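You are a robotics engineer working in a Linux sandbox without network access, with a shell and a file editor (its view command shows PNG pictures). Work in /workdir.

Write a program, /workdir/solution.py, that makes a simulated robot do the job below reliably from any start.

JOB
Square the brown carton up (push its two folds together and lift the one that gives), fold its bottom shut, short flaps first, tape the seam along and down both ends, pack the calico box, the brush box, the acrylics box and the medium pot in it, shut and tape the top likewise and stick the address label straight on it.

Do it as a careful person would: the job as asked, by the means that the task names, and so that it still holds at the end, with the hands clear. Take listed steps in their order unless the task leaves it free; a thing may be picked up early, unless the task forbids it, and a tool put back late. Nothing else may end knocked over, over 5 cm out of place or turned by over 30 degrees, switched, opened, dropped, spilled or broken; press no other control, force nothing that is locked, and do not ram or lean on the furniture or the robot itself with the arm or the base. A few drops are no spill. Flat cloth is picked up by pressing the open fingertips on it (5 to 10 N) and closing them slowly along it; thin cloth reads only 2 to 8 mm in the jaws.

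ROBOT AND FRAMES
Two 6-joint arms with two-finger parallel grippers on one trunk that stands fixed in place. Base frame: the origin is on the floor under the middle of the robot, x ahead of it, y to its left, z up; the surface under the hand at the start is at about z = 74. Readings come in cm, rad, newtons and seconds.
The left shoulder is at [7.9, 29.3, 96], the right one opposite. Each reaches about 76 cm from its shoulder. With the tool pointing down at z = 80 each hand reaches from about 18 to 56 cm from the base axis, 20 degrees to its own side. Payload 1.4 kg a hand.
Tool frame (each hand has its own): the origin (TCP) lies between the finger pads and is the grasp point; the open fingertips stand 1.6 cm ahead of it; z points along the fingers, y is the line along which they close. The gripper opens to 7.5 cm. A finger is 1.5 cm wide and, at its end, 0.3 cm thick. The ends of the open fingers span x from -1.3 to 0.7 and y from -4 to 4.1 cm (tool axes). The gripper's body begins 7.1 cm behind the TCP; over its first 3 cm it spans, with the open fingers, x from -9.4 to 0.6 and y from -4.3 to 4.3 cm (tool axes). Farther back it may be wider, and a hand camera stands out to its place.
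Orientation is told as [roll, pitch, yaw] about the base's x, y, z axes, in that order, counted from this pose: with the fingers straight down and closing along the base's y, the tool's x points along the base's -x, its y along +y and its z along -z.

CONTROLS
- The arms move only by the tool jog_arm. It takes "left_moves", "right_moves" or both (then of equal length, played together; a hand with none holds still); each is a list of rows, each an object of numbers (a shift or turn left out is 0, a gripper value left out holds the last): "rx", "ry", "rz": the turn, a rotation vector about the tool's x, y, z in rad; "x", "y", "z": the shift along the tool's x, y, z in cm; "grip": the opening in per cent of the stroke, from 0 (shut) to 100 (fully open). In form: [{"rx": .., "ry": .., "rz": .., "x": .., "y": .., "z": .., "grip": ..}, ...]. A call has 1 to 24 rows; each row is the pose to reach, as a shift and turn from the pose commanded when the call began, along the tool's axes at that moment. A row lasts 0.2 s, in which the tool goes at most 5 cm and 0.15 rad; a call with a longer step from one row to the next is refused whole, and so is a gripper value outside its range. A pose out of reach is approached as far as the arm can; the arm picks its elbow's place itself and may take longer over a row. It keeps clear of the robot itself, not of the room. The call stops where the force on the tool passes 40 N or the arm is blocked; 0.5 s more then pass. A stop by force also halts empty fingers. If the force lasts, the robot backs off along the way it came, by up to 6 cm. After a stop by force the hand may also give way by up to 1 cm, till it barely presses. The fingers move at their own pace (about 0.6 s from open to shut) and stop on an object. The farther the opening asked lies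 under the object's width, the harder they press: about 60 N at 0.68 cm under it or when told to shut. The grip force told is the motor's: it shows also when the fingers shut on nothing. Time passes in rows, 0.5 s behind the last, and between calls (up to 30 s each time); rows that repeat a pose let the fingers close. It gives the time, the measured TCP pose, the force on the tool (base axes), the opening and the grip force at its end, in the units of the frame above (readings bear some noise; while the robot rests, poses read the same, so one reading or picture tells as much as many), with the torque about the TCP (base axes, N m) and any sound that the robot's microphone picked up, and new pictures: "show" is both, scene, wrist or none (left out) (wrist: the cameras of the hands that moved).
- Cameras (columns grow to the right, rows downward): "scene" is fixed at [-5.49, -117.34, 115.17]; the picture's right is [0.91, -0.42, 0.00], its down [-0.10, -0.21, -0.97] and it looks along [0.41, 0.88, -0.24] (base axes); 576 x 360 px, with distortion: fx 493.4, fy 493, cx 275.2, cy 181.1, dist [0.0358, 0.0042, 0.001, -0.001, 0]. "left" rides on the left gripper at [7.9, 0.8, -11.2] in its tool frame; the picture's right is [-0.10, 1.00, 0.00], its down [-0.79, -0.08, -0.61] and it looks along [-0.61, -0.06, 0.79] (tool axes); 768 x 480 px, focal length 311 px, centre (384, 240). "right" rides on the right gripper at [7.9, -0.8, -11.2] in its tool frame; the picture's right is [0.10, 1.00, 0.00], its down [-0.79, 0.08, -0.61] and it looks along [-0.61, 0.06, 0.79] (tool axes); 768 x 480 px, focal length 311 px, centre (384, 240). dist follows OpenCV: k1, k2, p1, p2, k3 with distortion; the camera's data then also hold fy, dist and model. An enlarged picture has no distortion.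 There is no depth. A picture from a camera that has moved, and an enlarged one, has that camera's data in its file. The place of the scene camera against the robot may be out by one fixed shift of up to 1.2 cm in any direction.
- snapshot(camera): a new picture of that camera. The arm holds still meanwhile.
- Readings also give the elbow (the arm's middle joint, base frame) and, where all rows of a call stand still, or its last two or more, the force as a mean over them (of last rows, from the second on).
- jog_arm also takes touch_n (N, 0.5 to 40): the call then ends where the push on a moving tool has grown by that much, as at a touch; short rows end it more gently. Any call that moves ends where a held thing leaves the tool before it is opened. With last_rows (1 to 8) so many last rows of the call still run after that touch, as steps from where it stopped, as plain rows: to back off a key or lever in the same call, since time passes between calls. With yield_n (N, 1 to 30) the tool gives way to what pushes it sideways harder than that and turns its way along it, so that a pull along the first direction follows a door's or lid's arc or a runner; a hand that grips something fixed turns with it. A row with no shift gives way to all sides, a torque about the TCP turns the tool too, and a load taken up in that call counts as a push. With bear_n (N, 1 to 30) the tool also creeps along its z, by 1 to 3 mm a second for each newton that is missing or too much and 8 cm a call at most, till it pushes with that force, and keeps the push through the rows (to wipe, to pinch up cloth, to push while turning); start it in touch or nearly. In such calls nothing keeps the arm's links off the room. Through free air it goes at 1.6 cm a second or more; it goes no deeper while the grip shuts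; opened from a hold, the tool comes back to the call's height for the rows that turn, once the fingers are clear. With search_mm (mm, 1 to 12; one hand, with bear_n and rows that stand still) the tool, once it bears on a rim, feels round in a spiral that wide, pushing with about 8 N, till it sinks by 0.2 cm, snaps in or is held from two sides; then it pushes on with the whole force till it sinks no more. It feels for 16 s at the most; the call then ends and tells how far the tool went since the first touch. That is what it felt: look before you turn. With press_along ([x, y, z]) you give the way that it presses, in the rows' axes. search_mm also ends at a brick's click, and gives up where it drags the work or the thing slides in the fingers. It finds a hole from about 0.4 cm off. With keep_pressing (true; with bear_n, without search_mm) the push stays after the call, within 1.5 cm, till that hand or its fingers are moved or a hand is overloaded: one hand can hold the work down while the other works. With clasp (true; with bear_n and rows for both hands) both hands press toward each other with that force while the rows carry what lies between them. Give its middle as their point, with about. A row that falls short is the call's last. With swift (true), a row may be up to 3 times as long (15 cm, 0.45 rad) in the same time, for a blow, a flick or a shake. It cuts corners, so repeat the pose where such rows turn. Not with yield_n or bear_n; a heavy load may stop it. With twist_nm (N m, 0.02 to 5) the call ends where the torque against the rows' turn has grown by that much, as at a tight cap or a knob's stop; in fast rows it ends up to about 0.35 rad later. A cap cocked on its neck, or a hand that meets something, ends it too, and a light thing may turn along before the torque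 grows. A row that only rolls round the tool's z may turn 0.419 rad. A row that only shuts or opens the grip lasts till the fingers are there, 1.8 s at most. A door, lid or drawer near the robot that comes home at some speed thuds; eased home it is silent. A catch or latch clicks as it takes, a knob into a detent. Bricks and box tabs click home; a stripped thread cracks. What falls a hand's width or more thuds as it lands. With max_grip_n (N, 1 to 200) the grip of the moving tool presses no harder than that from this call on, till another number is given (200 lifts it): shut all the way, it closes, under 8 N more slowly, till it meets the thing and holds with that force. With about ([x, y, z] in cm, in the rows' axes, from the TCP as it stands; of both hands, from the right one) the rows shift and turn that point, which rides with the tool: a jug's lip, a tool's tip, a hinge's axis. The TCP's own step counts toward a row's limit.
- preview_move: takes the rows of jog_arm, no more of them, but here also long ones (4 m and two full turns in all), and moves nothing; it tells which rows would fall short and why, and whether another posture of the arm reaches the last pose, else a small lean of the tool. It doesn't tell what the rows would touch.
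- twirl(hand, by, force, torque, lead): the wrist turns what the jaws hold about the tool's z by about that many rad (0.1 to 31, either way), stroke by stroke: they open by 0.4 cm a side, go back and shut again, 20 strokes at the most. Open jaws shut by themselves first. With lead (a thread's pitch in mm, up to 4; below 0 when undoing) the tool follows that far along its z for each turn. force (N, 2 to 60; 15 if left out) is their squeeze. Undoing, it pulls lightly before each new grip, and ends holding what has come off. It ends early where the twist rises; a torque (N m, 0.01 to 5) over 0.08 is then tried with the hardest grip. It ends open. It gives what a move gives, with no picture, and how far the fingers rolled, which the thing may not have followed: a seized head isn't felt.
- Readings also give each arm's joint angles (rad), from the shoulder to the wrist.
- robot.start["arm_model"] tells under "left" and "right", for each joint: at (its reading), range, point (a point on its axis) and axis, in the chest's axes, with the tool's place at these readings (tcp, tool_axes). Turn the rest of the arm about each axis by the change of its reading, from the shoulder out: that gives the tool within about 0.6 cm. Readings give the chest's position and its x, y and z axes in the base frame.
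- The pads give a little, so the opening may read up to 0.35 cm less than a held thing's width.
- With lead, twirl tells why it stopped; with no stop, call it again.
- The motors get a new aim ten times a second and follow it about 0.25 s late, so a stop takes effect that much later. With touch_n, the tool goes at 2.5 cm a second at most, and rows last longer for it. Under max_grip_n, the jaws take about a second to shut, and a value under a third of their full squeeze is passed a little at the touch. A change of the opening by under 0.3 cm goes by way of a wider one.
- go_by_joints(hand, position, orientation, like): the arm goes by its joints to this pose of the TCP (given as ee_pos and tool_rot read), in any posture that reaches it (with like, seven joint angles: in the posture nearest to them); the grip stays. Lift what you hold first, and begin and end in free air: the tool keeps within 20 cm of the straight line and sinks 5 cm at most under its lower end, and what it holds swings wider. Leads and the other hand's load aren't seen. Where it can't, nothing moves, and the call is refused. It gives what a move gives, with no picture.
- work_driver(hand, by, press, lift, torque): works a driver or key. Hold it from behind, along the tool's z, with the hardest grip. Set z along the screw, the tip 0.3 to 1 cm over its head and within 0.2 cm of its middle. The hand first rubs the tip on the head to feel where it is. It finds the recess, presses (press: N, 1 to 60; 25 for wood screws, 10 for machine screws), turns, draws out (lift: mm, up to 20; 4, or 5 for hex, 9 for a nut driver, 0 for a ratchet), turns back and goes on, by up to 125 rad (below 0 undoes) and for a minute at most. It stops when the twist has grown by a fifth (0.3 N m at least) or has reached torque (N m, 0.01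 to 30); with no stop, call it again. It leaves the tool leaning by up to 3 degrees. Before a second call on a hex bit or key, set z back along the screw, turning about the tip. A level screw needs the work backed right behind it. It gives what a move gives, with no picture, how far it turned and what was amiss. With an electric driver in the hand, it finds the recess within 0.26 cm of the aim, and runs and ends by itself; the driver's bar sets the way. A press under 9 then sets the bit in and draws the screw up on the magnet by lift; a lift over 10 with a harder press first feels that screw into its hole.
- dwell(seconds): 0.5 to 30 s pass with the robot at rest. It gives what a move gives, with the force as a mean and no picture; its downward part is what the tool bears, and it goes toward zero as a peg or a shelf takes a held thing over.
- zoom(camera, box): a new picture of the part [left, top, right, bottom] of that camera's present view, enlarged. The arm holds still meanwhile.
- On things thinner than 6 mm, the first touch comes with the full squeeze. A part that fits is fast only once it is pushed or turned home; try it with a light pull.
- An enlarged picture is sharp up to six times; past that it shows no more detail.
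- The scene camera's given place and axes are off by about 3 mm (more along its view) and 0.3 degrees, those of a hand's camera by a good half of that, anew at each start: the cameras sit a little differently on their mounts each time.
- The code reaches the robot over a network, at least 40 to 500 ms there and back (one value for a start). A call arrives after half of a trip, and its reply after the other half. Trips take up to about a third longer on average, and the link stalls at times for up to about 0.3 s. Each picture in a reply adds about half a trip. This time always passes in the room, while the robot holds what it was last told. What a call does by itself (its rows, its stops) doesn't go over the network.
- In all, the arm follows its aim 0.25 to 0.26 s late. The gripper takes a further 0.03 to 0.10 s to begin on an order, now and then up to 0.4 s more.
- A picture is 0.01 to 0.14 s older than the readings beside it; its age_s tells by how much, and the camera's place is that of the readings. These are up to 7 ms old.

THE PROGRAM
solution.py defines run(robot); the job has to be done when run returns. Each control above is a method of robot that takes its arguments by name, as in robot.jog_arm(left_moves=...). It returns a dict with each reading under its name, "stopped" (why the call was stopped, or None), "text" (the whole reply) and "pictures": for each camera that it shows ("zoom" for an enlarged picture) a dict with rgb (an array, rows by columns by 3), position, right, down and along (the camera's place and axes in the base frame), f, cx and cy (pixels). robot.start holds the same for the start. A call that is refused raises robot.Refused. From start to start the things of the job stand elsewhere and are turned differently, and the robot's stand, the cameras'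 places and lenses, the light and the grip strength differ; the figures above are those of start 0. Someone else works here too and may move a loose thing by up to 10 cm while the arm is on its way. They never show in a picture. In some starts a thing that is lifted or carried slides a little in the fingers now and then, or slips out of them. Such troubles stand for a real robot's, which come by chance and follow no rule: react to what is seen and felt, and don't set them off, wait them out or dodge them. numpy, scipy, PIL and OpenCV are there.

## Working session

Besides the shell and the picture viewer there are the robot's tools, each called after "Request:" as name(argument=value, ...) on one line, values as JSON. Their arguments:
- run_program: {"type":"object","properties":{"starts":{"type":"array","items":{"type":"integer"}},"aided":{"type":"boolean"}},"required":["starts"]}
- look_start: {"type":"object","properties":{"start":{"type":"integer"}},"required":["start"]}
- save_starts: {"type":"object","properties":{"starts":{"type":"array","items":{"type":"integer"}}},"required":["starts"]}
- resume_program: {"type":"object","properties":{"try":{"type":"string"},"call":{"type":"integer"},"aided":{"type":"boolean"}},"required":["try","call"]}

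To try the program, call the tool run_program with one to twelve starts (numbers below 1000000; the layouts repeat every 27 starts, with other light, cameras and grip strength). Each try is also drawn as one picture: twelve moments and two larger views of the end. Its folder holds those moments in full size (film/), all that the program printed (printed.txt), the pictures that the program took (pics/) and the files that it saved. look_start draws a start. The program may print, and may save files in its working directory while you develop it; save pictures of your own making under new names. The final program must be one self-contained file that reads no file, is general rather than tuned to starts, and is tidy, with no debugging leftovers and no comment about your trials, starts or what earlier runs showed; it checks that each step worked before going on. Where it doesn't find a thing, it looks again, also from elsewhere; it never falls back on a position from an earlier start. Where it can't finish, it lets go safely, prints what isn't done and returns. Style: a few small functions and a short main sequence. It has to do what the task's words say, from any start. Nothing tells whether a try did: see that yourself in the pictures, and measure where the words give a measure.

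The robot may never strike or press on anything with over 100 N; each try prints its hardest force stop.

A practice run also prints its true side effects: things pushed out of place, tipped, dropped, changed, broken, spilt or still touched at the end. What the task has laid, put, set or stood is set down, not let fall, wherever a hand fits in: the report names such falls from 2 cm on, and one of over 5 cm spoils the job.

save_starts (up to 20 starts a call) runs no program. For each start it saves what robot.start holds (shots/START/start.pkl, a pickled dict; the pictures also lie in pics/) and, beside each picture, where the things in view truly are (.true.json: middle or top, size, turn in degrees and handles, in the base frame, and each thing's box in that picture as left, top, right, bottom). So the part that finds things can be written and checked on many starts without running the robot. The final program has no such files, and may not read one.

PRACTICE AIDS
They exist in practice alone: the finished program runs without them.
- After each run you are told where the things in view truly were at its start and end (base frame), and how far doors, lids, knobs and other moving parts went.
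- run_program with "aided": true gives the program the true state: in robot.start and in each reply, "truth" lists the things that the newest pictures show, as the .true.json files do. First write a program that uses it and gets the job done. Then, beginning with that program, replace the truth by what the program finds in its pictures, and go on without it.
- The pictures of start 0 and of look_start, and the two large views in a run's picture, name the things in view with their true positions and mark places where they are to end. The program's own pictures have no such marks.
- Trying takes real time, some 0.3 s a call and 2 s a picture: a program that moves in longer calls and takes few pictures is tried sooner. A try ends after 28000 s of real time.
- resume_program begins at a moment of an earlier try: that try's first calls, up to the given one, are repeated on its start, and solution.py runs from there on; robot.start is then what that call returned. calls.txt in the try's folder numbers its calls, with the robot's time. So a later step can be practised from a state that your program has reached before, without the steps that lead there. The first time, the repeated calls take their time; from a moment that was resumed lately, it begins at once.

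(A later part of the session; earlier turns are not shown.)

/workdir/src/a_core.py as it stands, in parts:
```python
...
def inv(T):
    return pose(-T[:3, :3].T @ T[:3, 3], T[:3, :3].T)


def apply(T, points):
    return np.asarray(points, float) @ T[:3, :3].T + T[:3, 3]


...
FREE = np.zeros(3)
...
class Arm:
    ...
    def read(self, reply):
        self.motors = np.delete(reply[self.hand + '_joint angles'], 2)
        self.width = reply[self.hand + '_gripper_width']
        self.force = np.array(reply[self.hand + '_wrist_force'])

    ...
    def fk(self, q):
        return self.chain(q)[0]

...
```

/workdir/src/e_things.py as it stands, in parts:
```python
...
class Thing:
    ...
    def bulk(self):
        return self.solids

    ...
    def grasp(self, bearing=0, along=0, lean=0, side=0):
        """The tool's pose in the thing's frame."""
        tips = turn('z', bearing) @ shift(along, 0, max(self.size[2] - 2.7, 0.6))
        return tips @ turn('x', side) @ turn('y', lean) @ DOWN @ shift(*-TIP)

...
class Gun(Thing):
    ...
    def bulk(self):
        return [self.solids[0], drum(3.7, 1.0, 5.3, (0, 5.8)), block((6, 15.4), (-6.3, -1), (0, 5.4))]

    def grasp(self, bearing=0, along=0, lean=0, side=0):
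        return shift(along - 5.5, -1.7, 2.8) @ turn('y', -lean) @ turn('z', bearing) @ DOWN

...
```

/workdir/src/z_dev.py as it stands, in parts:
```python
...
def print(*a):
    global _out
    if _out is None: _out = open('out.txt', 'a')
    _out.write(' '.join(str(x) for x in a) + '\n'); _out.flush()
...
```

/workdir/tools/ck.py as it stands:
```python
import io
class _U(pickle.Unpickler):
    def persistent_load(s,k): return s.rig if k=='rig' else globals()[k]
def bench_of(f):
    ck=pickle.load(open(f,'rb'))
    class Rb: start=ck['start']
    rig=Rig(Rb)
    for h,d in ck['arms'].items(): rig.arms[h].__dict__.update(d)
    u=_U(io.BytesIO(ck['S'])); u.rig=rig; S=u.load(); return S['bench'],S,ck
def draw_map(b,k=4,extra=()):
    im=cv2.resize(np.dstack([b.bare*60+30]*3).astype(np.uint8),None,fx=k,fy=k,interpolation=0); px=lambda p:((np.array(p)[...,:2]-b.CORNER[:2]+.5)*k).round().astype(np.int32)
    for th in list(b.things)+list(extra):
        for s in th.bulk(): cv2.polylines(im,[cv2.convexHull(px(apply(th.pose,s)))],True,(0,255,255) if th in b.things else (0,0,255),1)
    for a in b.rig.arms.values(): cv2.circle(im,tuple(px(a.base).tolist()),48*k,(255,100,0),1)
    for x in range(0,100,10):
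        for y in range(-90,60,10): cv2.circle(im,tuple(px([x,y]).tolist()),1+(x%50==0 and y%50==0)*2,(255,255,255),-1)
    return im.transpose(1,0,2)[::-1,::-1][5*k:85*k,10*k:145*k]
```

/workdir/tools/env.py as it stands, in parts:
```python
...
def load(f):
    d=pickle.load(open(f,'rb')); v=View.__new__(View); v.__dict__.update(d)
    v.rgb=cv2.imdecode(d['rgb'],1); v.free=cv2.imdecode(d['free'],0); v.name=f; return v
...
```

Request:
run_program(starts=[10,31], aided=true)

```text
start 10: the program ran to its end; ended at 721 s after 249 calls; force stops 0; side effects: none; picture: runs/093_start10/film.png
truly, at the start (base frame, cm): brown carton middle [49.7, -22.2, 74.2], turned -78.0 degrees; calico box middle [43.6, -5.1, 75.8], turned 3.0 degrees; brown carton inside top [45.6, -23.0, 81.8], turned -78.0 degrees; brush box middle [44.4, 0.4, 75.0], turned 13.0 degrees; acrylics box middle [33.1, 7.5, 75.7], turned 5.0 degrees; medium pot middle [53.3, 13.7, 75.9], turned 61.0 degrees; address label middle [60.4, 4.8, 81.5], turned -70.0 degrees; brown carton left bottom flap middle [41.0, -20.4, 74.8], turned to 0.0 degrees (shut 90.0, open 0.0); brown carton front bottom flap middle [41.3, -23.9, 74.2], turned to 0.0 degrees (shut 90.0, open 0.0); brown carton left wall middle [49.0, -18.7, 74.8], turned to 2.0 degrees (shut 90.0, open 0.0); brown carton back bottom flap middle [44.3, -38.6, 75.1], turned to 0.0 degrees (shut 90.0, open 0.0); brown carton right bottom flap middle [45.4, -42.0, 74.4], turned to -0.0 degrees (shut 90.0, open 0.0); brown carton left top flap middle [57.1, -17.1, 74.8], turned to 0.0 degrees (shut 90.0, open 0.0); brown carton back wall middle [52.7, -36.9, 75.1], turned to 178.0 degrees (shut 90.0, open 0.0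); brown carton front top flap middle [58.2, -20.4, 74.2], turned to 0.0 degrees (shut 90.0, open 0.0); label feeder middle [64.0, 6.1, 77.7], turned -70.0 degrees
truly, at the end (base frame, cm): brown carton middle [43.3, -20.7, 86.4], turned -33.0 degrees; brown carton inside top [47.6, -14.3, 90.6], turned -33.0 degrees; brush box middle [33.3, 22.9, 75.0], turned 12.0 degrees; acrylics box middle [33.1, 7.5, 75.7], turned 5.0 degrees; address label middle [60.4, 4.8, 81.5], turned -70.0 degrees; used round brush middle [24.1, 46.7, 84.1], turned -45.0 degrees; used flat brush middle [25.1, 47.0, 84.6], turned -45.0 degrees; brown carton front bottom flap middle [45.4, -17.5, 91.2], turned to 90.2 degrees (shut 90.0, open 0.0); used filbert brush middle [25.2, 48.2, 83.6], turned -45.0 degrees; brown carton right bottom flap middle [53.9, -18.3, 90.8], turned to 89.9 degrees (shut 90.0, open 0.0); brown carton front top flap middle [43.4, -20.6, 77.8], turned to 1.5 degrees (shut 90.0, open 0.0); brown brush pot middle [23.3, 48.8, 80.2], turned -45.0 degrees; brown carton right wall middle [57.0, -20.5, 86.4], turned to 88.8 degrees (shut 90.0, open 0.0); red tape gun middle [56.2, -58.1, 76.7], turned 142.0 degrees; brown carton back bottom flap middle [49.9, -11.2, 91.2], turned to 90.2 degrees (shut 90.0, open 0.0); brown carton right top flap middle [57.0, -20.5, 78.2], turned to 0.0 degrees (shut 90.0, open 0.0)
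truly, parts that move: brown carton left bottom flap turns from 90 (shut) to 0 (open) degrees: 0 at the start, 0 to 111.1 on the way, 89.9 at the end; brown carton front bottom flap turns from 90 (shut) to 0 (open) degrees: 0 at the start, 0 to 90.3 on the way, 90.2 at the end; brown carton left wall turns from 90 (shut) to 0 (open) degrees: 2 at the start, 2 to 135 on the way, 88.8 at the end; brown carton back bottom flap turns from 90 (shut) to 0 (open) degrees: 0 at the start, -0.4 to 90.2 on the way, 90.2 at the end; brown carton right bottom flap turns from 90 (shut) to 0 (open) degrees: -0 at the start, -0 to 112.6 on the way, 89.9 at the end; brown carton left top flap turns from 90 (shut) to 0 (open) degrees: 0 at the start, 0 to 0 on the way, -0 at the end; brown carton back wall turns from 90 (shut) to 0 (open) degrees: 178 at the start, 45 to 178 on the way, 91.2 at the end; brown carton front top flap turns from 90 (shut) to 0 (open) degrees: 0 at the start, -0.2 to 2.9 on the way, 1.5 at the end

start 31: the program ran to its end; ended at 1285 s after 561 calls; force stops 0; side effects: none; picture: runs/093_start31/film.png
truly, at the start (base frame, cm): brown carton middle [51.8, -21.8, 74.2], turned -84.0 degrees; calico box middle [42.9, -4.7, 75.8], turned 13.0 degrees; brown carton inside top [47.6, -22.2, 81.8], turned -84.0 degrees; brush box middle [41.3, 4.4, 75.0], turned 34.0 degrees; acrylics box middle [39.2, 19.9, 75.7], turned 48.0 degrees; medium pot middle [54.2, 11.6, 75.9], turned -47.0 degrees; address label middle [61.1, 2.8, 81.5], turned -57.0 degrees; used flat brush middle [25.1, 47.0, 84.6], turned -45.0 degrees; used round brush middle [24.1, 46.7, 84.1], turned -45.0 degrees; used filbert brush middle [25.2, 48.2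, 83.6], turned -45.0 degrees; brown brush pot middle [23.3, 48.8, 80.2], turned -45.0 degrees; brown carton left bottom flap middle [43.2, -19.2, 74.8], turned to 0.0 degrees (shut 90.0, open 0.0); brown carton front bottom flap middle [43.2, -22.7, 74.2], turned to 0.0 degrees (shut 90.0, open 0.0); brown carton left wall middle [51.4, -18.3, 74.8], turned to 2.0 degrees (shut 90.0, open 0.0); brown carton back bottom flap middle [44.9, -37.6, 75.1], turned to 0.0 degrees (shut 90.0, open 0.0); brown carton right bottom flap middle [45.7, -41.1, 74.4], turned to -0.0 degrees (shut 90.0, open 0.0)
truly, at the end (base frame, cm): brown carton middle [49.9, -8.0, 79.0], turned -44.0 degrees; address label middle [48.8, -10.7, 84.0], turned -129.0 degrees; used round brush middle [24.1, 46.7, 84.1], turned -45.0 degrees; used flat brush middle [25.1, 47.0, 84.6], turned -45.0 degrees; used filbert brush middle [25.2, 48.2, 83.6], turned -45.0 degrees; brown brush pot middle [23.3, 48.8, 80.2], turned -45.0 degrees; brown carton back top flap middle [42.0, -16.4, 83.8], turned to 89.9 degrees (shut 90.0, open 0.0); brown carton back wall middle [39.3, -19.1, 79.0], turned to 90.9 degrees (shut 90.0, open 0.0); brown carton right top flap middle [49.8, -18.8, 83.4], turned to 90.0 degrees (shut 90.0, open 0.0); brown carton right wall middle [52.6, -21.4, 79.0], turned to 89.1 degrees (shut 90.0, open 0.0); brown carton front top flap middle [47.2, -10.7, 83.8], turned to 90.3 degrees (shut 90.0, open 0.0); brown carton left wall middle [36.6, -5.7, 79.0], turned to 89.1 degrees (shut 90.0, open 0.0)
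truly, parts that move: brown carton left bottom flap turns from 90 (shut) to 0 (open) degrees: 0 at the start, -2.1 to 106.7 on the way, 89.7 at the end; brown carton front bottom flap turns from 90 (shut) to 0 (open) degrees: 0 at the start, 0 to 90.3 on the way, 90 at the end; brown carton left wall turns from 90 (shut) to 0 (open) degrees: 2 at the start, 2 to 135 on the way, 89.1 at the end; brown carton back bottom flap turns from 90 (shut) to 0 (open) degrees: 0 at the start, -1.5 to 90.3 on the way, 90 at the end; brown carton right bottom flap turns from 90 (shut) to 0 (open) degrees: -0 at the start, -0 to 111.2 on the way, 89.7 at the end; brown carton left top flap turns from 90 (shut) to 0 (open) degrees: 0 at the start, -8.4 to 107 on the way, 90 at the end; brown carton front top flap turns from 90 (shut) to 0 (open) degrees: 0 at the start, -1.2 to 90.3 on the way, 90.3 at the end; brown carton back wall turns from 90 (shut) to 0 (open) degrees: 178 at the start, 45 to 178 on the way, 90.9 at the end
```

```bash
cd /workdir; sed -n '/checkpoint stand1/,$p' runs/093_start10/out.txt | cut -c1-150 | grep -v '^\[[0-9]*\] -\?[0-9.]*,'; echo; grep -n 'Mishap\|at \[\|checkpoint\|tape \|label\|!!' runs/093_start31/out.txt | cut -c1-170; ./show 3 500 '*mishap*' >/dev/null
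```

```text
== checkpoint stand1 at call 110, 327 s, real 344
[114] far l d.2,.1,0 F-3,0,2 r d-.4,-.4,-.4 F1,-0,-2 | C.3,-.5 y-0 W91 F 113 0 0 -0
[117] back l d-.1,-.1,-.3 F-1,0,1 r d.1,0,-.7 F-0,-0,2 | C.1,-.1 y-0 W87 F 61 0 1 -0
[118] near l d.0,.1,-.3 F1,-0,-4 r d.7,.1,-.7 F-1,-1,2 | C.3,-.1 y-0 W89 F 61 -0 102 -0
[120] both l d.0,0,-.3 F2,-0,-5 r d-.7,-.3,-.2 F0,-0,-3 | C.3,-.1 y-0 W89 F 92 -0 102 -0
[121] shut l d0,.4,-1.0 F-3,0,-1 | C.3,-.1 y-0 W89 F 92 -0 109 0
[122] roll l d.1,0,.5 F-2,1,-2 | C.5,.9 y-5 W92 F 94 -0 89 46
[123] pinch 0.32 l d0,.4,0 F-0,-1,-3 | C.5,.8 y-5 t91  W92 F 95 -0 90 58
[126] unroll l d-.3,-.6,-.9 F-3,2,2 | C.4,1.4 y-9 W92 F 95 -0 85 17
[127] regrip l d-1.0,-.9,-2.6 F-3,3,4 | C-1.5,1.8 y-8 W92 F 95 -0 82 13
[129] 77 l d-.1,.1,.6 F-2,-0,0 r d.3,3.0,2.2 F-0,-3,-5 | C-.5,4.2 y-2 t93  W92 F 97 -0 88 55
[131] open l d-.1,-.3,-.2 F-3,1,1 | C-1.0,1.6 y0 W89 F 83 -0 86 27
[132] off l d.1,-.5,.7 F-5,2,1 | C-1.0,1.6 y1 
[133] free | C-1.0,1.6 y1 W89 F 82 -0 85 27
[135] find carton  s0.92 45.8,-13.0,-40.9,89.3 84,1,87,30 err -.2,-.1,-.1,.1 89 F 82 -0 85 27
Mishap: the right flap does not stay over the short ones.
   at [135] close_carton>fold_long_flaps
[143] find carton  s0.92 45.9,-13.2,-40.8,89.2 83,-0,86,30 err -.1,-.3,0,.0 89 F 82 -0 85 27
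[146] find tape g  s0.87 57.4,-48.6,42.3  err -.6,.2,.3 
[148] back l d-.1,-.1,-.1 F-1,0,0 r d-.1,.0,-.6 F0,-0,2 | C-.2,.3 y0 
[149] near l d-.5,.2,-1.1 F0,-0,-3 r d-.2,.1,-.6 F0,-0,2 | C-.2,.3 y0 W89 F 82 -0 111 27
[151] both l d-.4,.2,-1.0 F1,-0,-4 r d-.6,-.4,-1.0 F1,0,-2 | C-.2,.3 y0 W89 F 100 -0 111 27
[152] shut l d-.2,.5,-.9 F-1,-0,-3 | C-.2,.2 y1 W88 F 100 -0 108 11
[153] roll l d-.4,-1.2,.7 F-1,2,-3 | C-.2,.3 y1 W88 F 100 -0 88 49
[154] pinch 0.28 l d-.4,-.7,-.1 F0,1,-4 | C-.2,.3 y0 W88 F 101 -0 89 61
[157] unroll l d.0,-.1,-.3 F-2,1,1 | C-.2,.6 y-1 W89 F 101 -0 86 31
[158] regrip l d-.1,0,-.6 F-2,0,1 | C-.2,.6 y-1 
[160] 77 l d-.2,-.3,.1 F1,0,-2 r d-.5,-.4,-.9 F1,0,-2 | C-.3,.5 y-1 W90 F 101 -0 89 76
[162] open l d0,-.1,-.2 F-3,1,1 | C-.1,.4 y0 W90 F 101 -0 86 38
[163] off l d.2,-.6,.7 F-6,2,1 | C-.1,.4 y0 
[164] free | C-.1,.4 y1 W90 F 85 -0 86 37
[166] find carton  s0.94 45.9,-12.8,-40.2,89.7 88,1,88,40 err -.1,-.1,.1,.1 90 F 85 -0 86 37
[169] pinch 0.28 l d0,.1,-.4 F-1,-0,1 | C.1,.2 y0 W90 F 85 2 86 37
[172] first l d.1,0,-.3 F-2,-0,-4 r d.2,.2,-.4 F-0,-0,-8 | C.2,.6 y2 W89 F 90 2 90 90
[173] 77 l d.1,.6,.0 F-2,-1,-1 r d.1,.0,-.4 F-0,0,-7 | C.1,.4 y2 W89 F 90 77 90 90
[175] open l d.0,.6,-.3 F-3,-1,2 | C.1,.4 y2 W89 F 90 39 90 90
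[176] off l d0,.6,.8 F3,-1,-3 | C.1,.4 y2 
[178] find carton  s0.87 46.5,-13.2,-39.3,89.5 89,39,91,94 err .2,-.6,-1.2,.6 89 F 90 39 90 90
   tip 4.8,-2.7,-.1
[180] 90 l d.3,.5,.4 F-1,-1,-8 r d.1,0,-.4 F-0,0,-7 | C-.5,.3 y1 W89 F 90 88 90 90
[183] find carton  s0.74 46.2,-12.8,-37.9,87.9 88,91,96,91 err -.1,-.1,.3,-1.0 89 F 90 88 90 90
   tip 1.4,-2.0,.4
== checkpoint fold1 at call 183, 551 s, real 541
[185] find tape g  s0.85 57.7,-48.9,41.3   
[187] find tape g  s0.87 58.0,-49.3,41.4  err .0,-.5,-.6 
[193] find tape g  s0.71 58.0,-49.2,43.7  err -.3,-.2,.7 
   [202] !! heard: rip, rip
   [209] !! heard: rip
   [210] !! heard: rip
   [214] !! heard: rip, rip
   [216] !! heard: rip, rip
   [217] !! heard: rip
   [219] !! heard: rip
[221] brace l d-.4,-.8,-.2 F-0,1,-8 | C-.1,.2 y-1 
   [225] !! heard: rip
   [226] !! heard: rip
   [227] !! heard: rip
   [229] !! heard: snap
   [233] !! heard: thud
Mishap: the tape gun is not in the fingers.
   at [233] close_carton>run_tape>swing>send>_check>check_load
[240] find carton  s0.78 48.1,-14.5,-32.5,87.8 92,88,90,88  89 F 90 90 90 90
[242] find tape g FAILED s0.25 58.0,-49.2,43.7  err 1.8,8.9,-98.3 
[245] find tape g FAILED s0.27 58.0,-49.2,43.7   
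[248] find tape g FAILED s0.28 58.0,-49.2,43.7   
Mishap: the tape gun is not to be found.
   at [248] close_carton>ready_gun>locate
EXC Abort() experiment:1939 > steps:1937 > persevere:1737 > note_mishap:1867
end 249 calls 719 s real 727 cpu 57

1:== checkpoint cal at call 21, 30 s, real 38
5:== checkpoint room at call 38, 75 s, real 67
12:== checkpoint square at call 67, 173 s, real 181
16:[80] find tape g  s0.89 68.4,-63.1,11.3  err -.3,0,-.7 
17:[84] find tape g  s0.90 68.7,-60.9,-9.5  err -.4,-.3,-.5 
18:[87] find tape g  s0.82 70.6,-61.0,-9.3  err 1.5,-.4,-.3 
19:[98] find tape g  s0.86 55.4,-50.6,43.7  err 0,0,.7 
20:== checkpoint stand1 at call 98, 257 s, real 297
35:Mishap: the right flap does not stay over the short ones.
36:   at [123] close_carton>fold_long_flaps
38:[134] find tape g  s0.86 55.2,-50.6,42.2  err -.2,0,-.8 
62:== checkpoint fold1 at call 172, 448 s, real 463
63:[174] find tape g  s0.86 55.8,-50.9,42.5   
64:[176] find tape g  s0.84 55.3,-50.8,42.4  err -.1,-.2,-.6 
65:[182] find tape g  s0.78 55.1,-51.0,45.1  err -.4,-.4,2.1 
69:   [189] !! heard: rip
71:   [190] !! heard: rip
79:   [197] !! heard: rip
81:   [198] !! heard: rip, rip
85:   [201] !! heard: rip
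86:   [202] !! heard: rip, rip
89:   [204] !! heard: rip
91:   [205] !! heard: rip
93:   [206] !! heard: rip
101:   [213] !! heard: rip
103:   [214] !! heard: rip
106:   [217] !! heard: snap
109:tape 49,48,48,49,48,49,49,49,50,47,52,53,13,16,14,54,51,48
110:== checkpoint bottom at call 234, 577 s, real 616
117:== checkpoint over at call 255, 636 s, real 663
151:== checkpoint pack at call 362, 834 s, real 829
152:[364] find tape g  s0.87 55.3,-50.9,42.0  err .2,-.4,-1.0 
153:== checkpoint stand3 at call 364, 838 s, real 831
170:   [396] !! left hand out of reach: row 15 (row 15: meet the robot's body; short by 0.6 cm and 0.105 rad)
171:   [398] !! left hand out of reach: row 1 (row 1: meet the robot's body; short by 0.3 cm and 0.017 rad)
172:   [400] !! left hand out of reach: row 1 (row 1: meet the robot's body; short by 1.6 cm and 0.105 rad)
173:   [402] !! left hand out of reach: row 1 (row 1: meet the robot's body; short by 1.6 cm and 0.105 rad)
174:   [404] !! left hand out of reach: row 1 (row 1: meet the robot's body; short by 1.6 cm and 0.105 rad)
183:== checkpoint fold3 at call 415, 953 s, real 944
184:[417] find tape g  s0.87 55.3,-50.9,43.7   
185:[419] find tape g  s0.84 54.8,-50.8,43.0   
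186:[425] find tape g  s0.79 55.0,-50.9,44.1  err -.4,-.2,1.1 
189:   [431] !! heard: rip
192:   [433] !! heard: snap, rip, rip
200:   [440] !! heard: rip
202:   [441] !! heard: rip
206:   [444] !! heard: rip
207:   [445] !! heard: rip, rip
210:   [447] !! heard: rip
212:   [448] !! heard: rip, rip
215:   [450] !! heard: rip
224:   [458] !! heard: rip
226:   [459] !! heard: rip, snap, rip
228:   [461] !! heard: snap
232:tape 55,49,48,46,46,47,49,49,52,51,52,53,19,18,20,36,37,33
233:== checkpoint top at call 478, 1080 s, real 1088
239:label 1.0,20.2 81.3
240:Mishap: the label is askew.
241:   at [504] stick_label>check_label
247:label .8,4.8 5.2
248:== checkpoint label at call 538, 1226 s, real 1211
249:[540] find tape g  s0.86 55.3,-50.9,44.3  err .3,-.3,1.3 
250:[543] find tape g  s0.93 55.6,-49.9,43.0  err .6,.7,.0 
251:[554] find tape g  s0.90 67.6,-61.2,-15.5  err .2,-.5,1.5 
252:[560] find tape g  s0.89 67.9,-64.6,8.7  err .2,-.7,.7 
253:== checkpoint back at call 560, 1280 s, real 1245
254:== checkpoint end at call 561, 1285 s, real 1248
```

```bash
cd /workdir && sed -n '21,36p;153,183p;233,248p' runs/093_start31/out.txt | cut -c1-150; ls runs/093_start10/v | tail -12; ls runs/093_start31/v | tail -32 | tr '\n' ' '; python3 tools/mont.py tmp/a.png 3 512 runs/093_start10/v/23[4-9]* runs/093_start10/v/24*jpg 2>&1 | tail -1; cat tools/mont.py tools/log.py tools/at.py
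```

```text
[102] far l d.1,-.2,.1 F-1,0,1 r d-.7,-.3,-.1 F1,-1,-2 | C.2,-.2 y-1 W90 F 111 0 1 -0
[105] back l d-.2,-.2,-.1 F0,0,-1 r d-.1,-.1,-.4 F-0,-0,2 | C.2,.3 y-0 W87 F 58 0 1 -0
[106] near l d0,.3,0 F1,-0,-5 r d.4,-.1,-.5 F-1,-0,1 | C.3,.5 y-1 W89 F 58 0 95 -0
[108] both l d-.1,.2,-.2 F1,-0,-5 r d-.5,-.1,-.7 F1,-0,-2 | C.4,.4 y-1 W89 F 98 0 96 -0
[109] shut l d-.3,.2,-.8 F-1,0,-3 | C.4,.4 y-1 W89 F 98 0 107 -0
[110] roll l d-.3,-.3,.4 F-1,1,-2 | C.4,.7 y-4 W91 F 100 0 89 47
[111] pinch 0.31 l d-.3,0,-.2 F-0,0,-3 | C.3,.7 y-4 W92 F 101 0 90 59
[114] unroll l d-.4,-.5,-1.1 F-2,1,2 | C.4,1.5 y-8 W92 F 100 0 84 18
[115] regrip l d-1.0,-.9,-2.5 F-0,2,3 | C-1.3,1.7 y-9 t91  W92 F 101 0 80 11
[117] 77 l d-.2,-.4,.8 F-1,0,-0 r d-.5,2.0,1.0 F1,-2,-5 | C-.3,3.0 y-4 t94  W92 F 104 -2 86 56
[119] open l d-.3,-.3,-.3 F0,0,-0 | C-.5,1.3 y-2 W90 F 91 -1 84 28
[120] off l d.1,-.6,.7 F-4,2,0 | C-.5,1.3 y-2 W90 F 92 -1 84 28
[121] free | C-.5,1.3 y-2 W90 F 85 -1 83 28
[123] find carton  s0.94 45.9,-13.5,-43.6,90.5 86,0,73,27 err -.3,-.2,.7,.2 90 F 85 -1 83 28
Mishap: the right flap does not stay over the short ones.
   at [123] close_carton>fold_long_flaps
== checkpoint stand3 at call 364, 838 s, real 831
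[368] far l d.2,.1,.3 F0,1,-0 r d.2,-.4,-.2 F-0,1,-5 | C.3,.4 y-0 W91 F 113 -1 -1 1
[371] back l d-.2,-.1,-.1 F0,0,0 r d.0,-.3,-.6 F-0,-0,2 | C.0,.5 y-0 W91 F 61 ? 1 1
[372] near l d-.2,.3,-.5 F0,-0,-4 r d0,-.4,-.6 F-0,-0,2 | C.0,.5 y-0 W91 F 61 ? 97 1
[374] both l d-.2,.2,-.4 F1,-0,-5 r d-.7,-.5,-.9 F0,-0,-1 | C.0,.5 y-0 W91 F 99 -1 97 1
[375] shut l d-.5,.2,-1.0 F-1,0,-3 | C.0,.5 y-0 W91 F 99 -1 107 1
[376] roll l d-.7,-.7,.1 F-0,1,-3 | C.1,.7 y-2 W91 F 100 -1 90 48
[377] pinch 0.28 l d-.7,-.4,-.4 F0,0,-3 | C.1,.6 y-1 W91 F 102 -1 90 60
[380] unroll l d-1.0,-.6,-1.9 F-1,2,2 | C.2,1.5 y-7 W90 F 101 -1 88 18
[381] regrip l d-.8,-.1,-1.5 F3,-0,-0 | C-1.4,1.8 y-9 W90 F 103 -1 82 15
[383] 77 l d-.4,-1.1,-.1 F1,1,-2 r d-1.3,-.9,-1.2 F1,0,-2 | C-1.6,.6 y-3 W89 F 105 -1 88 71
[385] open l d-.3,-.1,-.5 F1,-0,-0 | C-1.7,.8 y-4 W89 F 106 -1 84 35
[386] off l d.2,-.5,.8 F-6,2,1 | t90  
[387] free | C-1.7,.8 y-4 W89 F 86 -1 84 34
[389] find carton  s0.93 44.2,-13.8,-45.3,91.0 89,1,88,33 err -.4,-.3,.7,1.9 89 F 86 -1 84 34
[392] pinch 0.31 l d0,.2,-.2 F-1,-0,1 | t90  W89 F 86 2 84 34
[395] first l d.1,.1,-.1 F-3,-0,-3 r d-.1,.0,-.5 F-0,-0,-7 | C.2,.4 y1 W89 F 90 2 90 90
   [396] !! left hand out of reach: row 15 (row 15: meet the robot's body; short by 0.6 cm and 0.105 rad)
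   [398] !! left hand out of reach: row 1 (row 1: meet the robot's body; short by 0.3 cm and 0.017 rad)
   [400] !! left hand out of reach: row 1 (row 1: meet the robot's body; short by 1.6 cm and 0.105 rad)
   [402] !! left hand out of reach: row 1 (row 1: meet the robot's body; short by 1.6 cm and 0.105 rad)
   [404] !! left hand out of reach: row 1 (row 1: meet the robot's body; short by 1.6 cm and 0.105 rad)
[405] 77 l d-.2,.3,.3 F2,1,-1 r d-.1,.1,-.5 F-0,-1,-6 | C.1,.4 y1 W89 F 90 71 90 90
[407] open l d-.1,.3,-.4 F-2,-1,1 | C.1,.4 y1 W89 F 90 40 90 90
[408] off l d.3,.8,.9 F1,-1,-2 | t90  
[410] find carton  s0.90 44.7,-13.8,-45.2,91.0 78,40,89,92  89 F 90 40 90 90
   tip 5.1,-2.9,-.2
[412] 90 l d.2,.5,.2 F-1,-1,-8 r d-.2,.1,-.5 F-0,-0,-6 | t90  W89 F 90 88 90 90
[415] find carton  s0.79 44.6,-13.9,-43.9,91.0 95,90,97,91  89 F 90 88 90 90
   tip .8,-1.7,.2
== checkpoint fold3 at call 415, 953 s, real 944
== checkpoint top at call 478, 1080 s, real 1088
[480] find addres  s0.92 61.2,2.4,32.8  err .1,-.4,-.2 
[484] pinch -80.0 l d-1.1,-.6,-.6 F8,1,-3 | t90  W89 F 90 90 90 90
[502] find carton  s0.84 44.7,-13.6,-44.0,90.7 97,69,107,87 err .1,-.1,.4,1.6 89 F 90 90 90 90
[502] find stuck  FAILED s0.00 47.7,-10.5,-44.0  err -14.5,-12.4,-81.0 
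[504] find stuck   s0.85 59.4,0.2,37.3  err -2.8,-1.7,.3 
label 1.0,20.2 81.3
Mishap: the label is askew.
   at [504] stick_label>check_label
[511] find carton  s0.96 44.5,-13.9,-44.2,91.2 89,92,95,90  89 F 90 90 90 90
[513] find addres  s0.92 62.0,2.0,36.7  err -.2,.1,-.3 
[520] pinch -70.0 l d.6,-.1,1.0 F-2,-0,1 | C-.1,.3 y-0 W89 F 90 90 90 ?
[538] find carton  s0.77 44.5,-13.6,-44.0,91.1 92,92,100,88 err -.1,-.1,.5,2.0 89 F 90 90 90 90
[538] find stuck   s0.92 48.4,-10.7,-38.8  err -.4,0,.2 
label .8,4.8 5.2
== checkpoint label at call 538, 1226 s, real 1211
234_mishap_s.jpg
234_mishap_s.pkl
240_fcar.jpg
240_fcar.pkl
242_ftap.jpg
242_ftap.pkl
245_ftap.jpg
245_ftap.pkl
248_ftap.jpg
248_ftap.pkl
249_mishap_s.jpg
249_mishap_s.pkl
493_low_s.jpg 493_low_s.pkl 502_fcar.jpg 502_fcar.pkl 502_fstu.jpg 502_fstu.pkl 504_fstu.jpg 504_fstu.pkl 505_mishap_s.jpg 505_mishap_s.pkl 511_fcar.jpg 511_fcar.pkl 513_fadd.jpg 513_fadd.pkl 521_pinch_l.jpg 521_pinch_l.pkl 523_peeled_l.jpg 523_peeled_l.pkl 529_low_s.jpg 529_low_s.pkl 538_fcar.jpg 538_fcar.pkl 538_fstu.jpg 538_fstu.pkl 540_ftap.jpg 540_ftap.pkl 543_ftap.jpg 543_ftap.pkl 554_ftap.jpg 554_ftap.pkl 560_ftap.jpg 560_ftap.pkl AttributeError: 'NoneType' object has no attribute 'shape'
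import sys,cv2,numpy as np
def mont(files,out,cols=3,w=None,labels=None):
    ims=[cv2.imread(f) if isinstance(f,str) else f for f in files]
    if w is None: w=ims[0].shape[1]
    h=max(int(i.shape[0]*w/i.shape[1]) for i in ims)
    o=np.zeros(((len(ims)+cols-1)//cols*h,cols*w,3),np.uint8)
    for k,i in enumerate(ims):
        i=cv2.resize(i,(w,int(i.shape[0]*w/i.shape[1])),interpolation=cv2.INTER_AREA if w<i.shape[1] else cv2.INTER_CUBIC)
        lab=labels[k] if labels else (files[k][-28:] if isinstance(files[k],str) else str(k))
        cv2.putText(i,lab,(3,14),0,0.45,(0,0,0),3);cv2.putText(i,lab,(3,14),0,0.45,(0,255,255),1)
        o[k//cols*h:k//cols*h+i.shape[0],k%cols*w:k%cols*w+w]=i
    cv2.imwrite(out,o)
if __name__=='__main__':
    mont(sys.argv[4:],sys.argv[1],int(sys.argv[2]),int(sys.argv[3]))
# python3 tools/log.py rundir hand first last
exec(open('/workdir/tools/env.py').read()); exec(open('/workdir/tools/ck.py').read())
np.set_printoptions(precision=1)
d='/workdir/runs/'+sys.argv[1]; cks=glob.glob(d+'/ck_*.pkl') or glob.glob('/workdir/runs/*_'+sys.argv[1][4:]+'/ck_cal.pkl'); b,S,ck=bench_of(sorted(cks)[-1])
for n,k,r in pickle.load(open(d+'/log.pkl','rb')):
    if int(sys.argv[3])<=n<=int(sys.argv[4]) and 'left_ee_pos' in r:
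        for h,a in b.rig.arms.items():
            if h[0] in sys.argv[2]: a.read(r); T=a.fk(a.motors+a.offset); print(n,h[0],'q',' '.join(f'{x:.2f}' for x in a.motors),'tip',apply(T,TIP)-[0,0,74],'w',a.width,'F',a.force)
# python3 tools/at.py rundir ck call... : clearances at logged calls
exec(open('/workdir/tools/env.py').read())
for f in('ck','body','clash'): exec(open(f'/workdir/tools/{f}.py').read())
d=sys.argv[1]; b,S,ck=bench_of(sys.argv[2]); L={n:r for n,k,r in pickle.load(open(d+'/log.pkl','rb'))}
E={}
for th in b.things:
    for i,s in enumerate(th.shape(th.values) if th.name=='carton' else [apply(th.pose,np.r_[s,s*[1,1,0]]) for s in th.bulk()]): E[th.name[:5]+str(i)]=(Cvx(s),np.eye(4))
for n in map(int,sys.argv[3:]):
    r=L[n]; B={}
    for h,a in b.rig.arms.items():
        a.read(r); q=a.motors+a.offset; B[h]=arm_bodies(a,q,a.width); T=a.fk(q)
        own=nearest({k:v for k,v in B[h].items() if k in('cam','stalk','body','finA','finB','tipA','tipB')},{k:v for k,v in B[h].items() if k in('upper','fore','elbow')})
        f=lambda t:f'{t[0]:.1f} {t[1]}-{t[2]}'
        print(n,h,'q',q,'p',T[:3,3],'z',T[:3,2],'x',T[:3,0],'| env',f(nearest(B[h],E)),'trunk',f(nearest(B[h],TRUNK,('upper',))),'own',f(own))
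    print('   LR',f(nearest(B['left'],B['right'])))
```

```bash
cd /workdir && d=runs/093_start10/v; python3 tools/mont.py tmp/a.png 2 700 $d/234_mishap_s.jpg $d/242_ftap.jpg $d/245_ftap.jpg $d/240_fcar.jpg; sed -n '225,240p' runs/093_start10/calls.txt | cut -c1-200; python3 - <<'E'
import pickle
L=pickle.load(open('/workdir/runs/093_start10/log.pkl','rb'))
for n,k,r in L:
    if 229<=n<=245:
        for t in r.get('truth',[]):
            if 'gun' in t['name']: print(n,k,r.get('stopped'),{a:b for a,b in t.items() if a not in('box','name')})
E
```

```text
225 646.5 s jog_arm
226 648.1 s jog_arm
227 650.8 s jog_arm
228 651.3 s zoom
229 655.2 s jog_arm
230 658.6 s jog_arm
231 664.0 s jog_arm
232 667.8 s jog_arm
233 671.1 s jog_arm
234 671.6 s zoom
235 674.8 s jog_arm
236 678.9 s jog_arm
237 683.0 s jog_arm
238 683.5 s snapshot
239 687.9 s jog_arm
240 688.4 s snapshot
229 jog_arm None {'centre': [31.7, -5.1, 100.2], 'size': [30.7, 12.5, 5.8], 'yaw': -19.0, 'tilt': 99, 'foot_top_z': [83.4, 117.0], 'handles': [[26.3, -2.6, 107.7]]}
230 jog_arm None {'centre': [30.0, -3.3, 110.7], 'size': [30.7, 12.5, 5.8], 'yaw': -22.0, 'tilt': 98, 'foot_top_z': [94.1, 127.4], 'handles': [[24.3, -0.5, 117.8]]}
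231 jog_arm None {'centre': [30.0, -3.4, 110.8], 'size': [30.7, 12.5, 5.8], 'yaw': -22.0, 'tilt': 98, 'foot_top_z': [94.1, 127.4], 'handles': [[24.3, -0.5, 117.9]]}
232 jog_arm None {'centre': [65.9, -29.7, 109.5], 'size': [30.7, 12.5, 5.8], 'yaw': -29.0, 'tilt': 93, 'foot_top_z': [93.1, 125.8], 'handles': [[63.2, -27.6, 118.4]]}
233 jog_arm stopped in row 12 (right hand): the held thing left the tool; the commanded pose is now the measured one {'centre': [56.2, -58.1, 76.7], 'size': [30.7, 12.5, 5.8], 'yaw': 142.0, 'tilt': 176, 'foot_top_z': [72.7, 80.7], 'handles': [[62.5, -65.2, 76.1]]}
234 zoom None {'centre': [56.2, -58.1, 76.7], 'size': [30.7, 12.5, 5.8], 'yaw': 142.0, 'tilt': 176, 'foot_top_z': [72.7, 80.8], 'handles': [[62.5, -65.2, 76.1]]}
235 jog_arm None {'centre': [56.2, -58.1, 76.7], 'size': [30.7, 12.5, 5.8], 'yaw': 142.0, 'tilt': 176, 'foot_top_z': [72.7, 80.8], 'handles': [[62.5, -65.2, 76.1]]}
241 jog_arm None {'centre': [56.2, -58.1, 76.7], 'size': [30.7, 12.5, 5.8], 'yaw': 142.0, 'tilt': 176, 'foot_top_z': [72.7, 80.8], 'handles': [[62.5, -65.2, 76.1]]}
242 snapshot None {'centre': [56.2, -58.1, 76.7], 'size': [30.7, 12.5, 5.8], 'yaw': 142.0, 'tilt': 176, 'foot_top_z': [72.7, 80.8], 'handles': [[62.5, -65.2, 76.1]]}
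```

View /workdir/tmp/a.png

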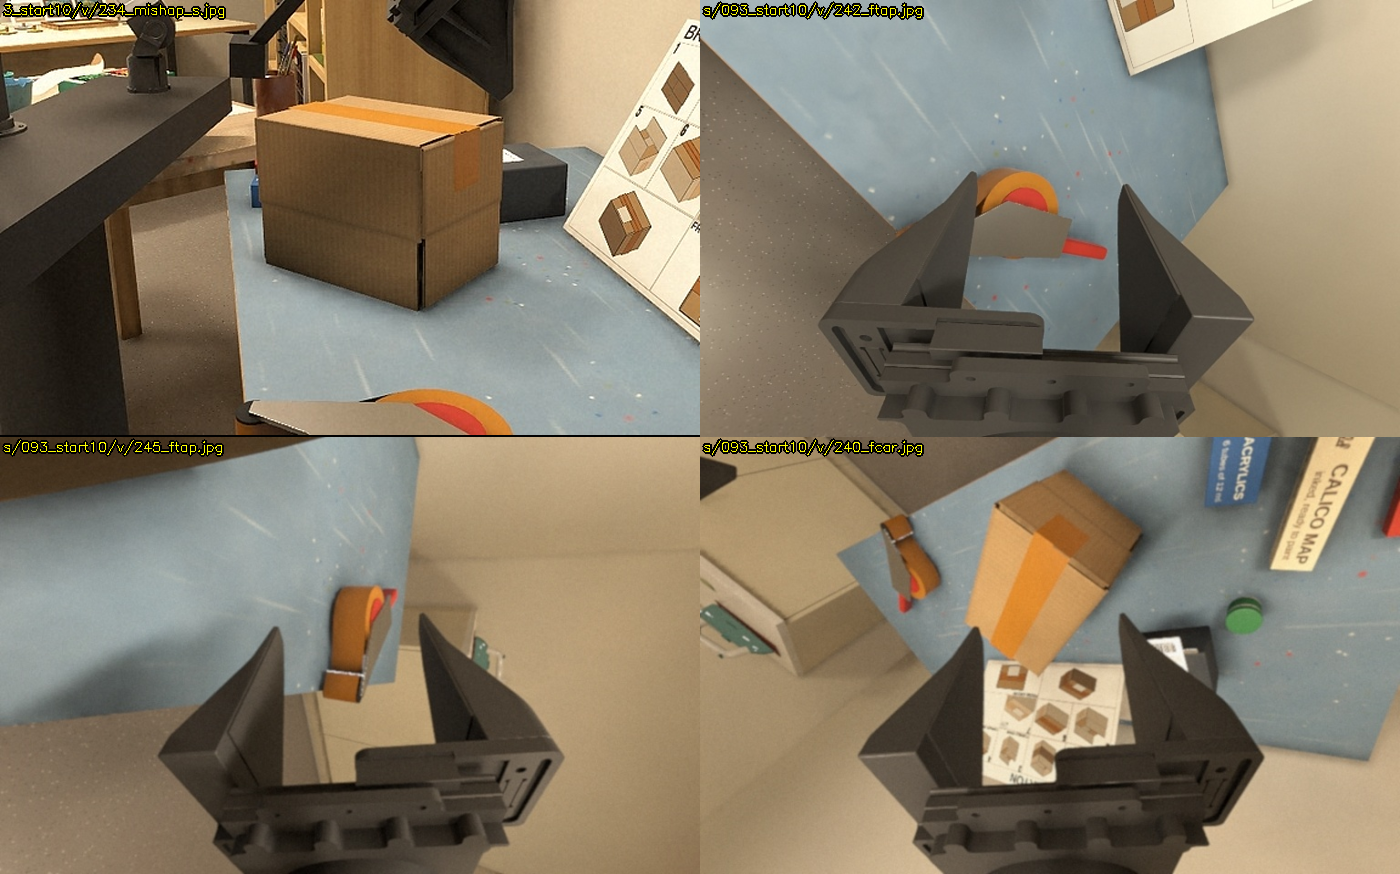

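```bash
cd /workdir && grep -H -A2 'thud' runs/*/out.txt | cut -c1-170 | sed 's/out.txt//' | grep -v '^--' | tail -70; grep -l 'no longer where' runs/*/out.txt; grep -c 'snap' runs/*/out.txt | grep -v ':0' | wc -l
```

```text
runs/070_start0/:   [167] !! heard: thud, thud
runs/070_start0/:   [168] !! heard: thud
runs/070_start0/-[170] find carton  s0.74 46.2,-15.9,-44.5,88.7 84,73,96,85  88 F 90 90 ? 90
runs/070_start0/-   [174] !! right hand out of reach, approached as far as the arm can: row 19 (row 19: joint 4 at its end (1 is at the shoulder); short by 0.7 cm 
runs/088_start1/:   [137] !! heard: thud, thud
runs/088_start1/-[138] find carton FAILED s0.08 45.6,-14.6,-42.3,90.8 86,-1,86,42  ? F ? ? ? ?
runs/088_start1/-[141] find carton FAILED s0.09 45.6,-14.6,-42.3,90.8 86,-1,86,42  ? F ? ? ? ?
runs/093_start10/:   [233] !! heard: thud
runs/093_start10/-Mishap: the tape gun is not in the fingers.
runs/093_start10/-   at [233] close_carton>run_tape>swing>send>_check>check_load
15
```

```bash
cd /workdir && python3 - <<'E'
import pickle,numpy as np
L=pickle.load(open('/workdir/runs/093_start10/log.pkl','rb'))
for n,k,r in L:
    if 190<=n<=234 and 'right_gripper_width' in r: print(n,r['time'],r['right_gripper_width'],r['right_grip_force'],r['right_ee_pos'],end=' | ' if n%2 else '\n')
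E
```

```text
190 567.0 3.81 0.1 [54.45, -55.02, 79.94]
191 569.2 3.81 0.0 [55.86, -54.35, 76.85] | 192 571.1 2.17 54.1 [55.88, -54.38, 76.81]
194 574.4 2.17 53.7 [55.2, -53.64, 81.73]
195 579.0 2.17 53.9 [42.94, -61.3, 92.4] | 196 583.4 2.2 53.7 [64.41, -27.14, 114.58]
197 585.8 2.17 53.8 [58.03, -22.09, 105.23] | 198 587.1 2.17 54.6 [57.72, -21.75, 105.81]
199 588.9 2.17 54.3 [57.43, -21.61, 105.58] | 200 590.2 2.17 53.9 [57.46, -21.58, 105.69]
201 591.7 2.17 54.2 [57.48, -21.58, 105.97] | 202 594.1 2.17 54.0 [57.6, -22.27, 109.52]
203 595.5 2.17 54.1 [57.68, -22.27, 110.06] | 204 598.6 2.17 54.6 [58.92, -22.94, 113.43]
205 600.7 2.17 53.9 [57.0, -21.01, 112.71] | 206 602.1 2.17 53.9 [57.06, -21.27, 113.25]
207 603.5 2.17 53.9 [57.39, -21.74, 113.39] | 208 605.6 2.17 54.2 [57.2, -21.12, 112.6]
209 607.8 2.17 53.7 [57.34, -21.34, 112.13] | 210 611.6 2.17 54.4 [51.23, -16.88, 112.33]
211 613.2 2.17 53.9 [50.78, -16.5, 112.32] | 212 614.6 2.17 54.0 [50.5, -16.25, 112.32]
213 618.0 2.17 54.4 [50.46, -16.22, 112.34] | 214 622.1 2.17 53.7 [40.73, -8.99, 111.35]
215 623.5 2.17 53.6 [40.52, -8.86, 111.34] | 216 627.1 2.17 54.0 [33.15, -3.26, 109.73]
217 629.3 2.17 53.7 [31.1, -1.32, 108.82] | 218 630.7 2.17 53.7 [30.63, -0.92, 108.73]
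219 632.0 2.17 54.4 [29.98, -0.79, 109.06] | 220 636.0 2.17 53.8 [25.47, 0.36, 106.74]
221 639.2 2.17 54.0 [25.55, 0.3, 106.92] | 222 641.4 2.17 54.3 [25.46, 0.43, 104.63]
223 642.8 2.17 54.1 [25.47, 0.36, 104.88] | 224 644.7 2.17 53.0 [26.16, 0.13, 105.42]
225 646.5 2.17 54.2 [25.99, -0.47, 104.29] | 226 648.1 2.17 54.4 [25.97, -0.45, 104.43]
227 650.8 2.17 54.3 [26.95, -1.06, 100.6] | 229 655.2 2.17 54.1 [28.56, -3.24, 104.23] | 230 658.6 2.17 53.7 [26.95, -1.32, 114.47]
231 664.0 2.17 53.5 [26.95, -1.36, 114.47] | 232 667.8 2.17 54.1 [64.15, -28.08, 114.73]
233 671.1 0.0 41.4 [56.69, -51.1, 101.53] | 
```

```bash
cd /workdir && grep -H 'not in the fingers' runs/*/out.txt | cut -c1-100; grep '^\[22[0-9]\]' runs/093_start10/out.txt | cut -c1-120; cat > tmp/q.py <<'E'
exec(open('tools/env.py').read()); exec(open('tools/ck.py').read())
np.set_printoptions(precision=1)
b,S,ck=bench_of('runs/093_start10/ck_fold1.pkl'); a=b.rig.right
print([k for k in ck['truth']])
L=pickle.load(open('/workdir/runs/093_start10/log.pkl','rb')); Q={}
for n,k,r in L:
    if 191<=n<=233 and 'right_ee_pos' in r:
        a.read(r); T=a.fk(a.motors+a.offset); Q[n]=a.motors+a.offset
        for t in r.get('truth',[]):
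            if 'gun' in t['name'] and n in(192,194,195,196,210,220,229,232): print(n,apply(inv(T),t['centre']),apply(inv(T),t['handles'][0]),a.motors.round(2).tolist())
g=b.gun.grasp(180,0,20)
for s in np.linspace(0,1,9):
    T=a.fk(Q[232]*(1-s)+Q[195]*s)@inv(g); P=apply(T,np.concatenate(b.gun.bulk())); print(s,apply(T@g,FREE),apply(T,Gun.ROLLER),P[P[:,0].argmax()])
E
python3 tmp/q.py
```

```text
runs/076_start1/out.txt:Mishap: the calico box is not in the fingers.
runs/076_start1/out.txt:Mishap: the calico box is not in the fingers.
runs/084_start10/out.txt:Mishap: the brush box is not in the fingers.
runs/086_start1/out.txt:Mishap: the calico box is not in the fingers.
runs/093_start10/out.txt:Mishap: the tape gun is not in the fingers.
[220] -13.5,1.1,47.0 r d.1,-.4,-1.0 F-3,-3,4 | C0,.2 y-0 
[221] brace l d-.4,-.8,-.2 F-0,1,-8 | C-.1,.2 y-1 
[222] -13.5,-1.4,47.0,0.0,0.0 r d0,-.2,-.7 F-1,-1,1 | C-.1,.2 y-1 
[223] -13.5,-1.0,47.0,0.0,0.0 r d-.1,-.2,-.8 F-1,-1,1 | C-.1,.2 y-1 
[224] -12.3,-1.4,47.0 r d-1.3,.9,-.1 F0,-1,1 | C0,.2 y-0 
[225] -13.6,-1.4,47.0,6.0,0.0 r d1.4,-1.1,-.5 F1,-4,4 | C1.0,-.3 y3 
[226] -13.6,-1.1,47.0,6.0,0.0 r d1.3,-1.3,-.7 F2,-3,3 | C1.0,-.3 y3 
[227] -12.3,-5.6,47.0,6.0,0.0 r d1.0,-.8,.0 F5,1,-1 | C2.1,-.3 y5 
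[229] -14.7,-5.0,28.0 r d-.3,-.6,-.7 F-2,-5,5 | C2.1,-.3 y5 
['brown carton', 'calico box', 'inside', 'brush box', 'acrylics box', 'medium pot', 'address label', 'left bottom flap', 'front bottom flap', 'left wall', 'back bottom flap', 'right bottom flap', 'left top flap', 'back wall', 'front top flap', 'label feeder', 'used round brush', 'used flat brush', 'used filbert brush', 'brown brush pot', 'right wall', 'back top flap', 'right top flap', 'red tape gun', 'carton leaflet']
192 [ 5.6 -1.7  1.5] [-3.3  0.2 -1.7] [-0.63, 1.3, 0.7, 1.09, 1.21, 1.88]
194 [ 5.2 -2.   1.8] [-3.6 -0.  -1.4] [-0.63, 1.24, 0.62, 1.27, 1.2, 1.88]
195 [ 4.8 -1.5  2. ] [-3.9  0.3 -1.3] [-0.85, 0.96, 0.69, 1.33, 1.16, 0.09]
196 [ 5.  -1.3  1.9] [-3.7  0.5 -1.5] [-0.14, 0.72, 0.62, 0.73, 0.73, -0.46]
210 [ 5.4 -1.4  1.7] [-3.3  0.4 -1.8] [0.07, 0.1, 1.58, 0.38, 0.82, -0.42]
220 [ 5.7 -1.4  1.4] [-2.9  0.6 -2.1] [1.34, -0.42, 2.48, -0.3, 2.2, -0.63]
229 [ 5.9 -1.4  1.5] [-2.8  0.5 -2. ] [1.02, -0.56, 2.58, -0.25, 1.8, -0.33]
232 [ 5.5 -1.2  1.9] [-3.2  0.4 -1.5] [-0.16, 0.67, 0.7, 0.69, 0.74, -0.46]
0.0 [ 64.2 -28.1 115. ] [ 65.  -27.9  95.1] [ 73.1 -32.9 106.6]
0.125 [ 63.8 -33.6 111.4] [ 61.5 -32.3  91.7] [ 70.5 -39.1 103.4]
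0.25 [ 62.5 -39.  108. ] [ 57.6 -36.   88.9] [ 67.  -44.3 100.6]
0.375 [ 60.4 -44.  104.7] [ 53.5 -39.   86.8] [ 65.3 -45.5 113.4]
0.5 [ 57.7 -48.6 101.7] [ 49.3 -41.2  85.2] [ 63.4 -51.5 109.4]
0.625 [ 54.4 -52.7  98.9] [ 45.3 -42.8  84.1] [ 60.8 -55.  106.3]
0.75 [ 50.6 -56.3  96.3] [ 41.6 -43.9  83.6] [ 57.4 -60.1 102.6]
0.875 [ 46.5 -59.3  94. ] [ 38.1 -44.6  83.4] [ 53.2 -64.7  99.1]
1.0 [ 42.1 -61.7  92. ] [ 35.1 -45.   83.6] [ 48.4 -68.4  95.8]
```

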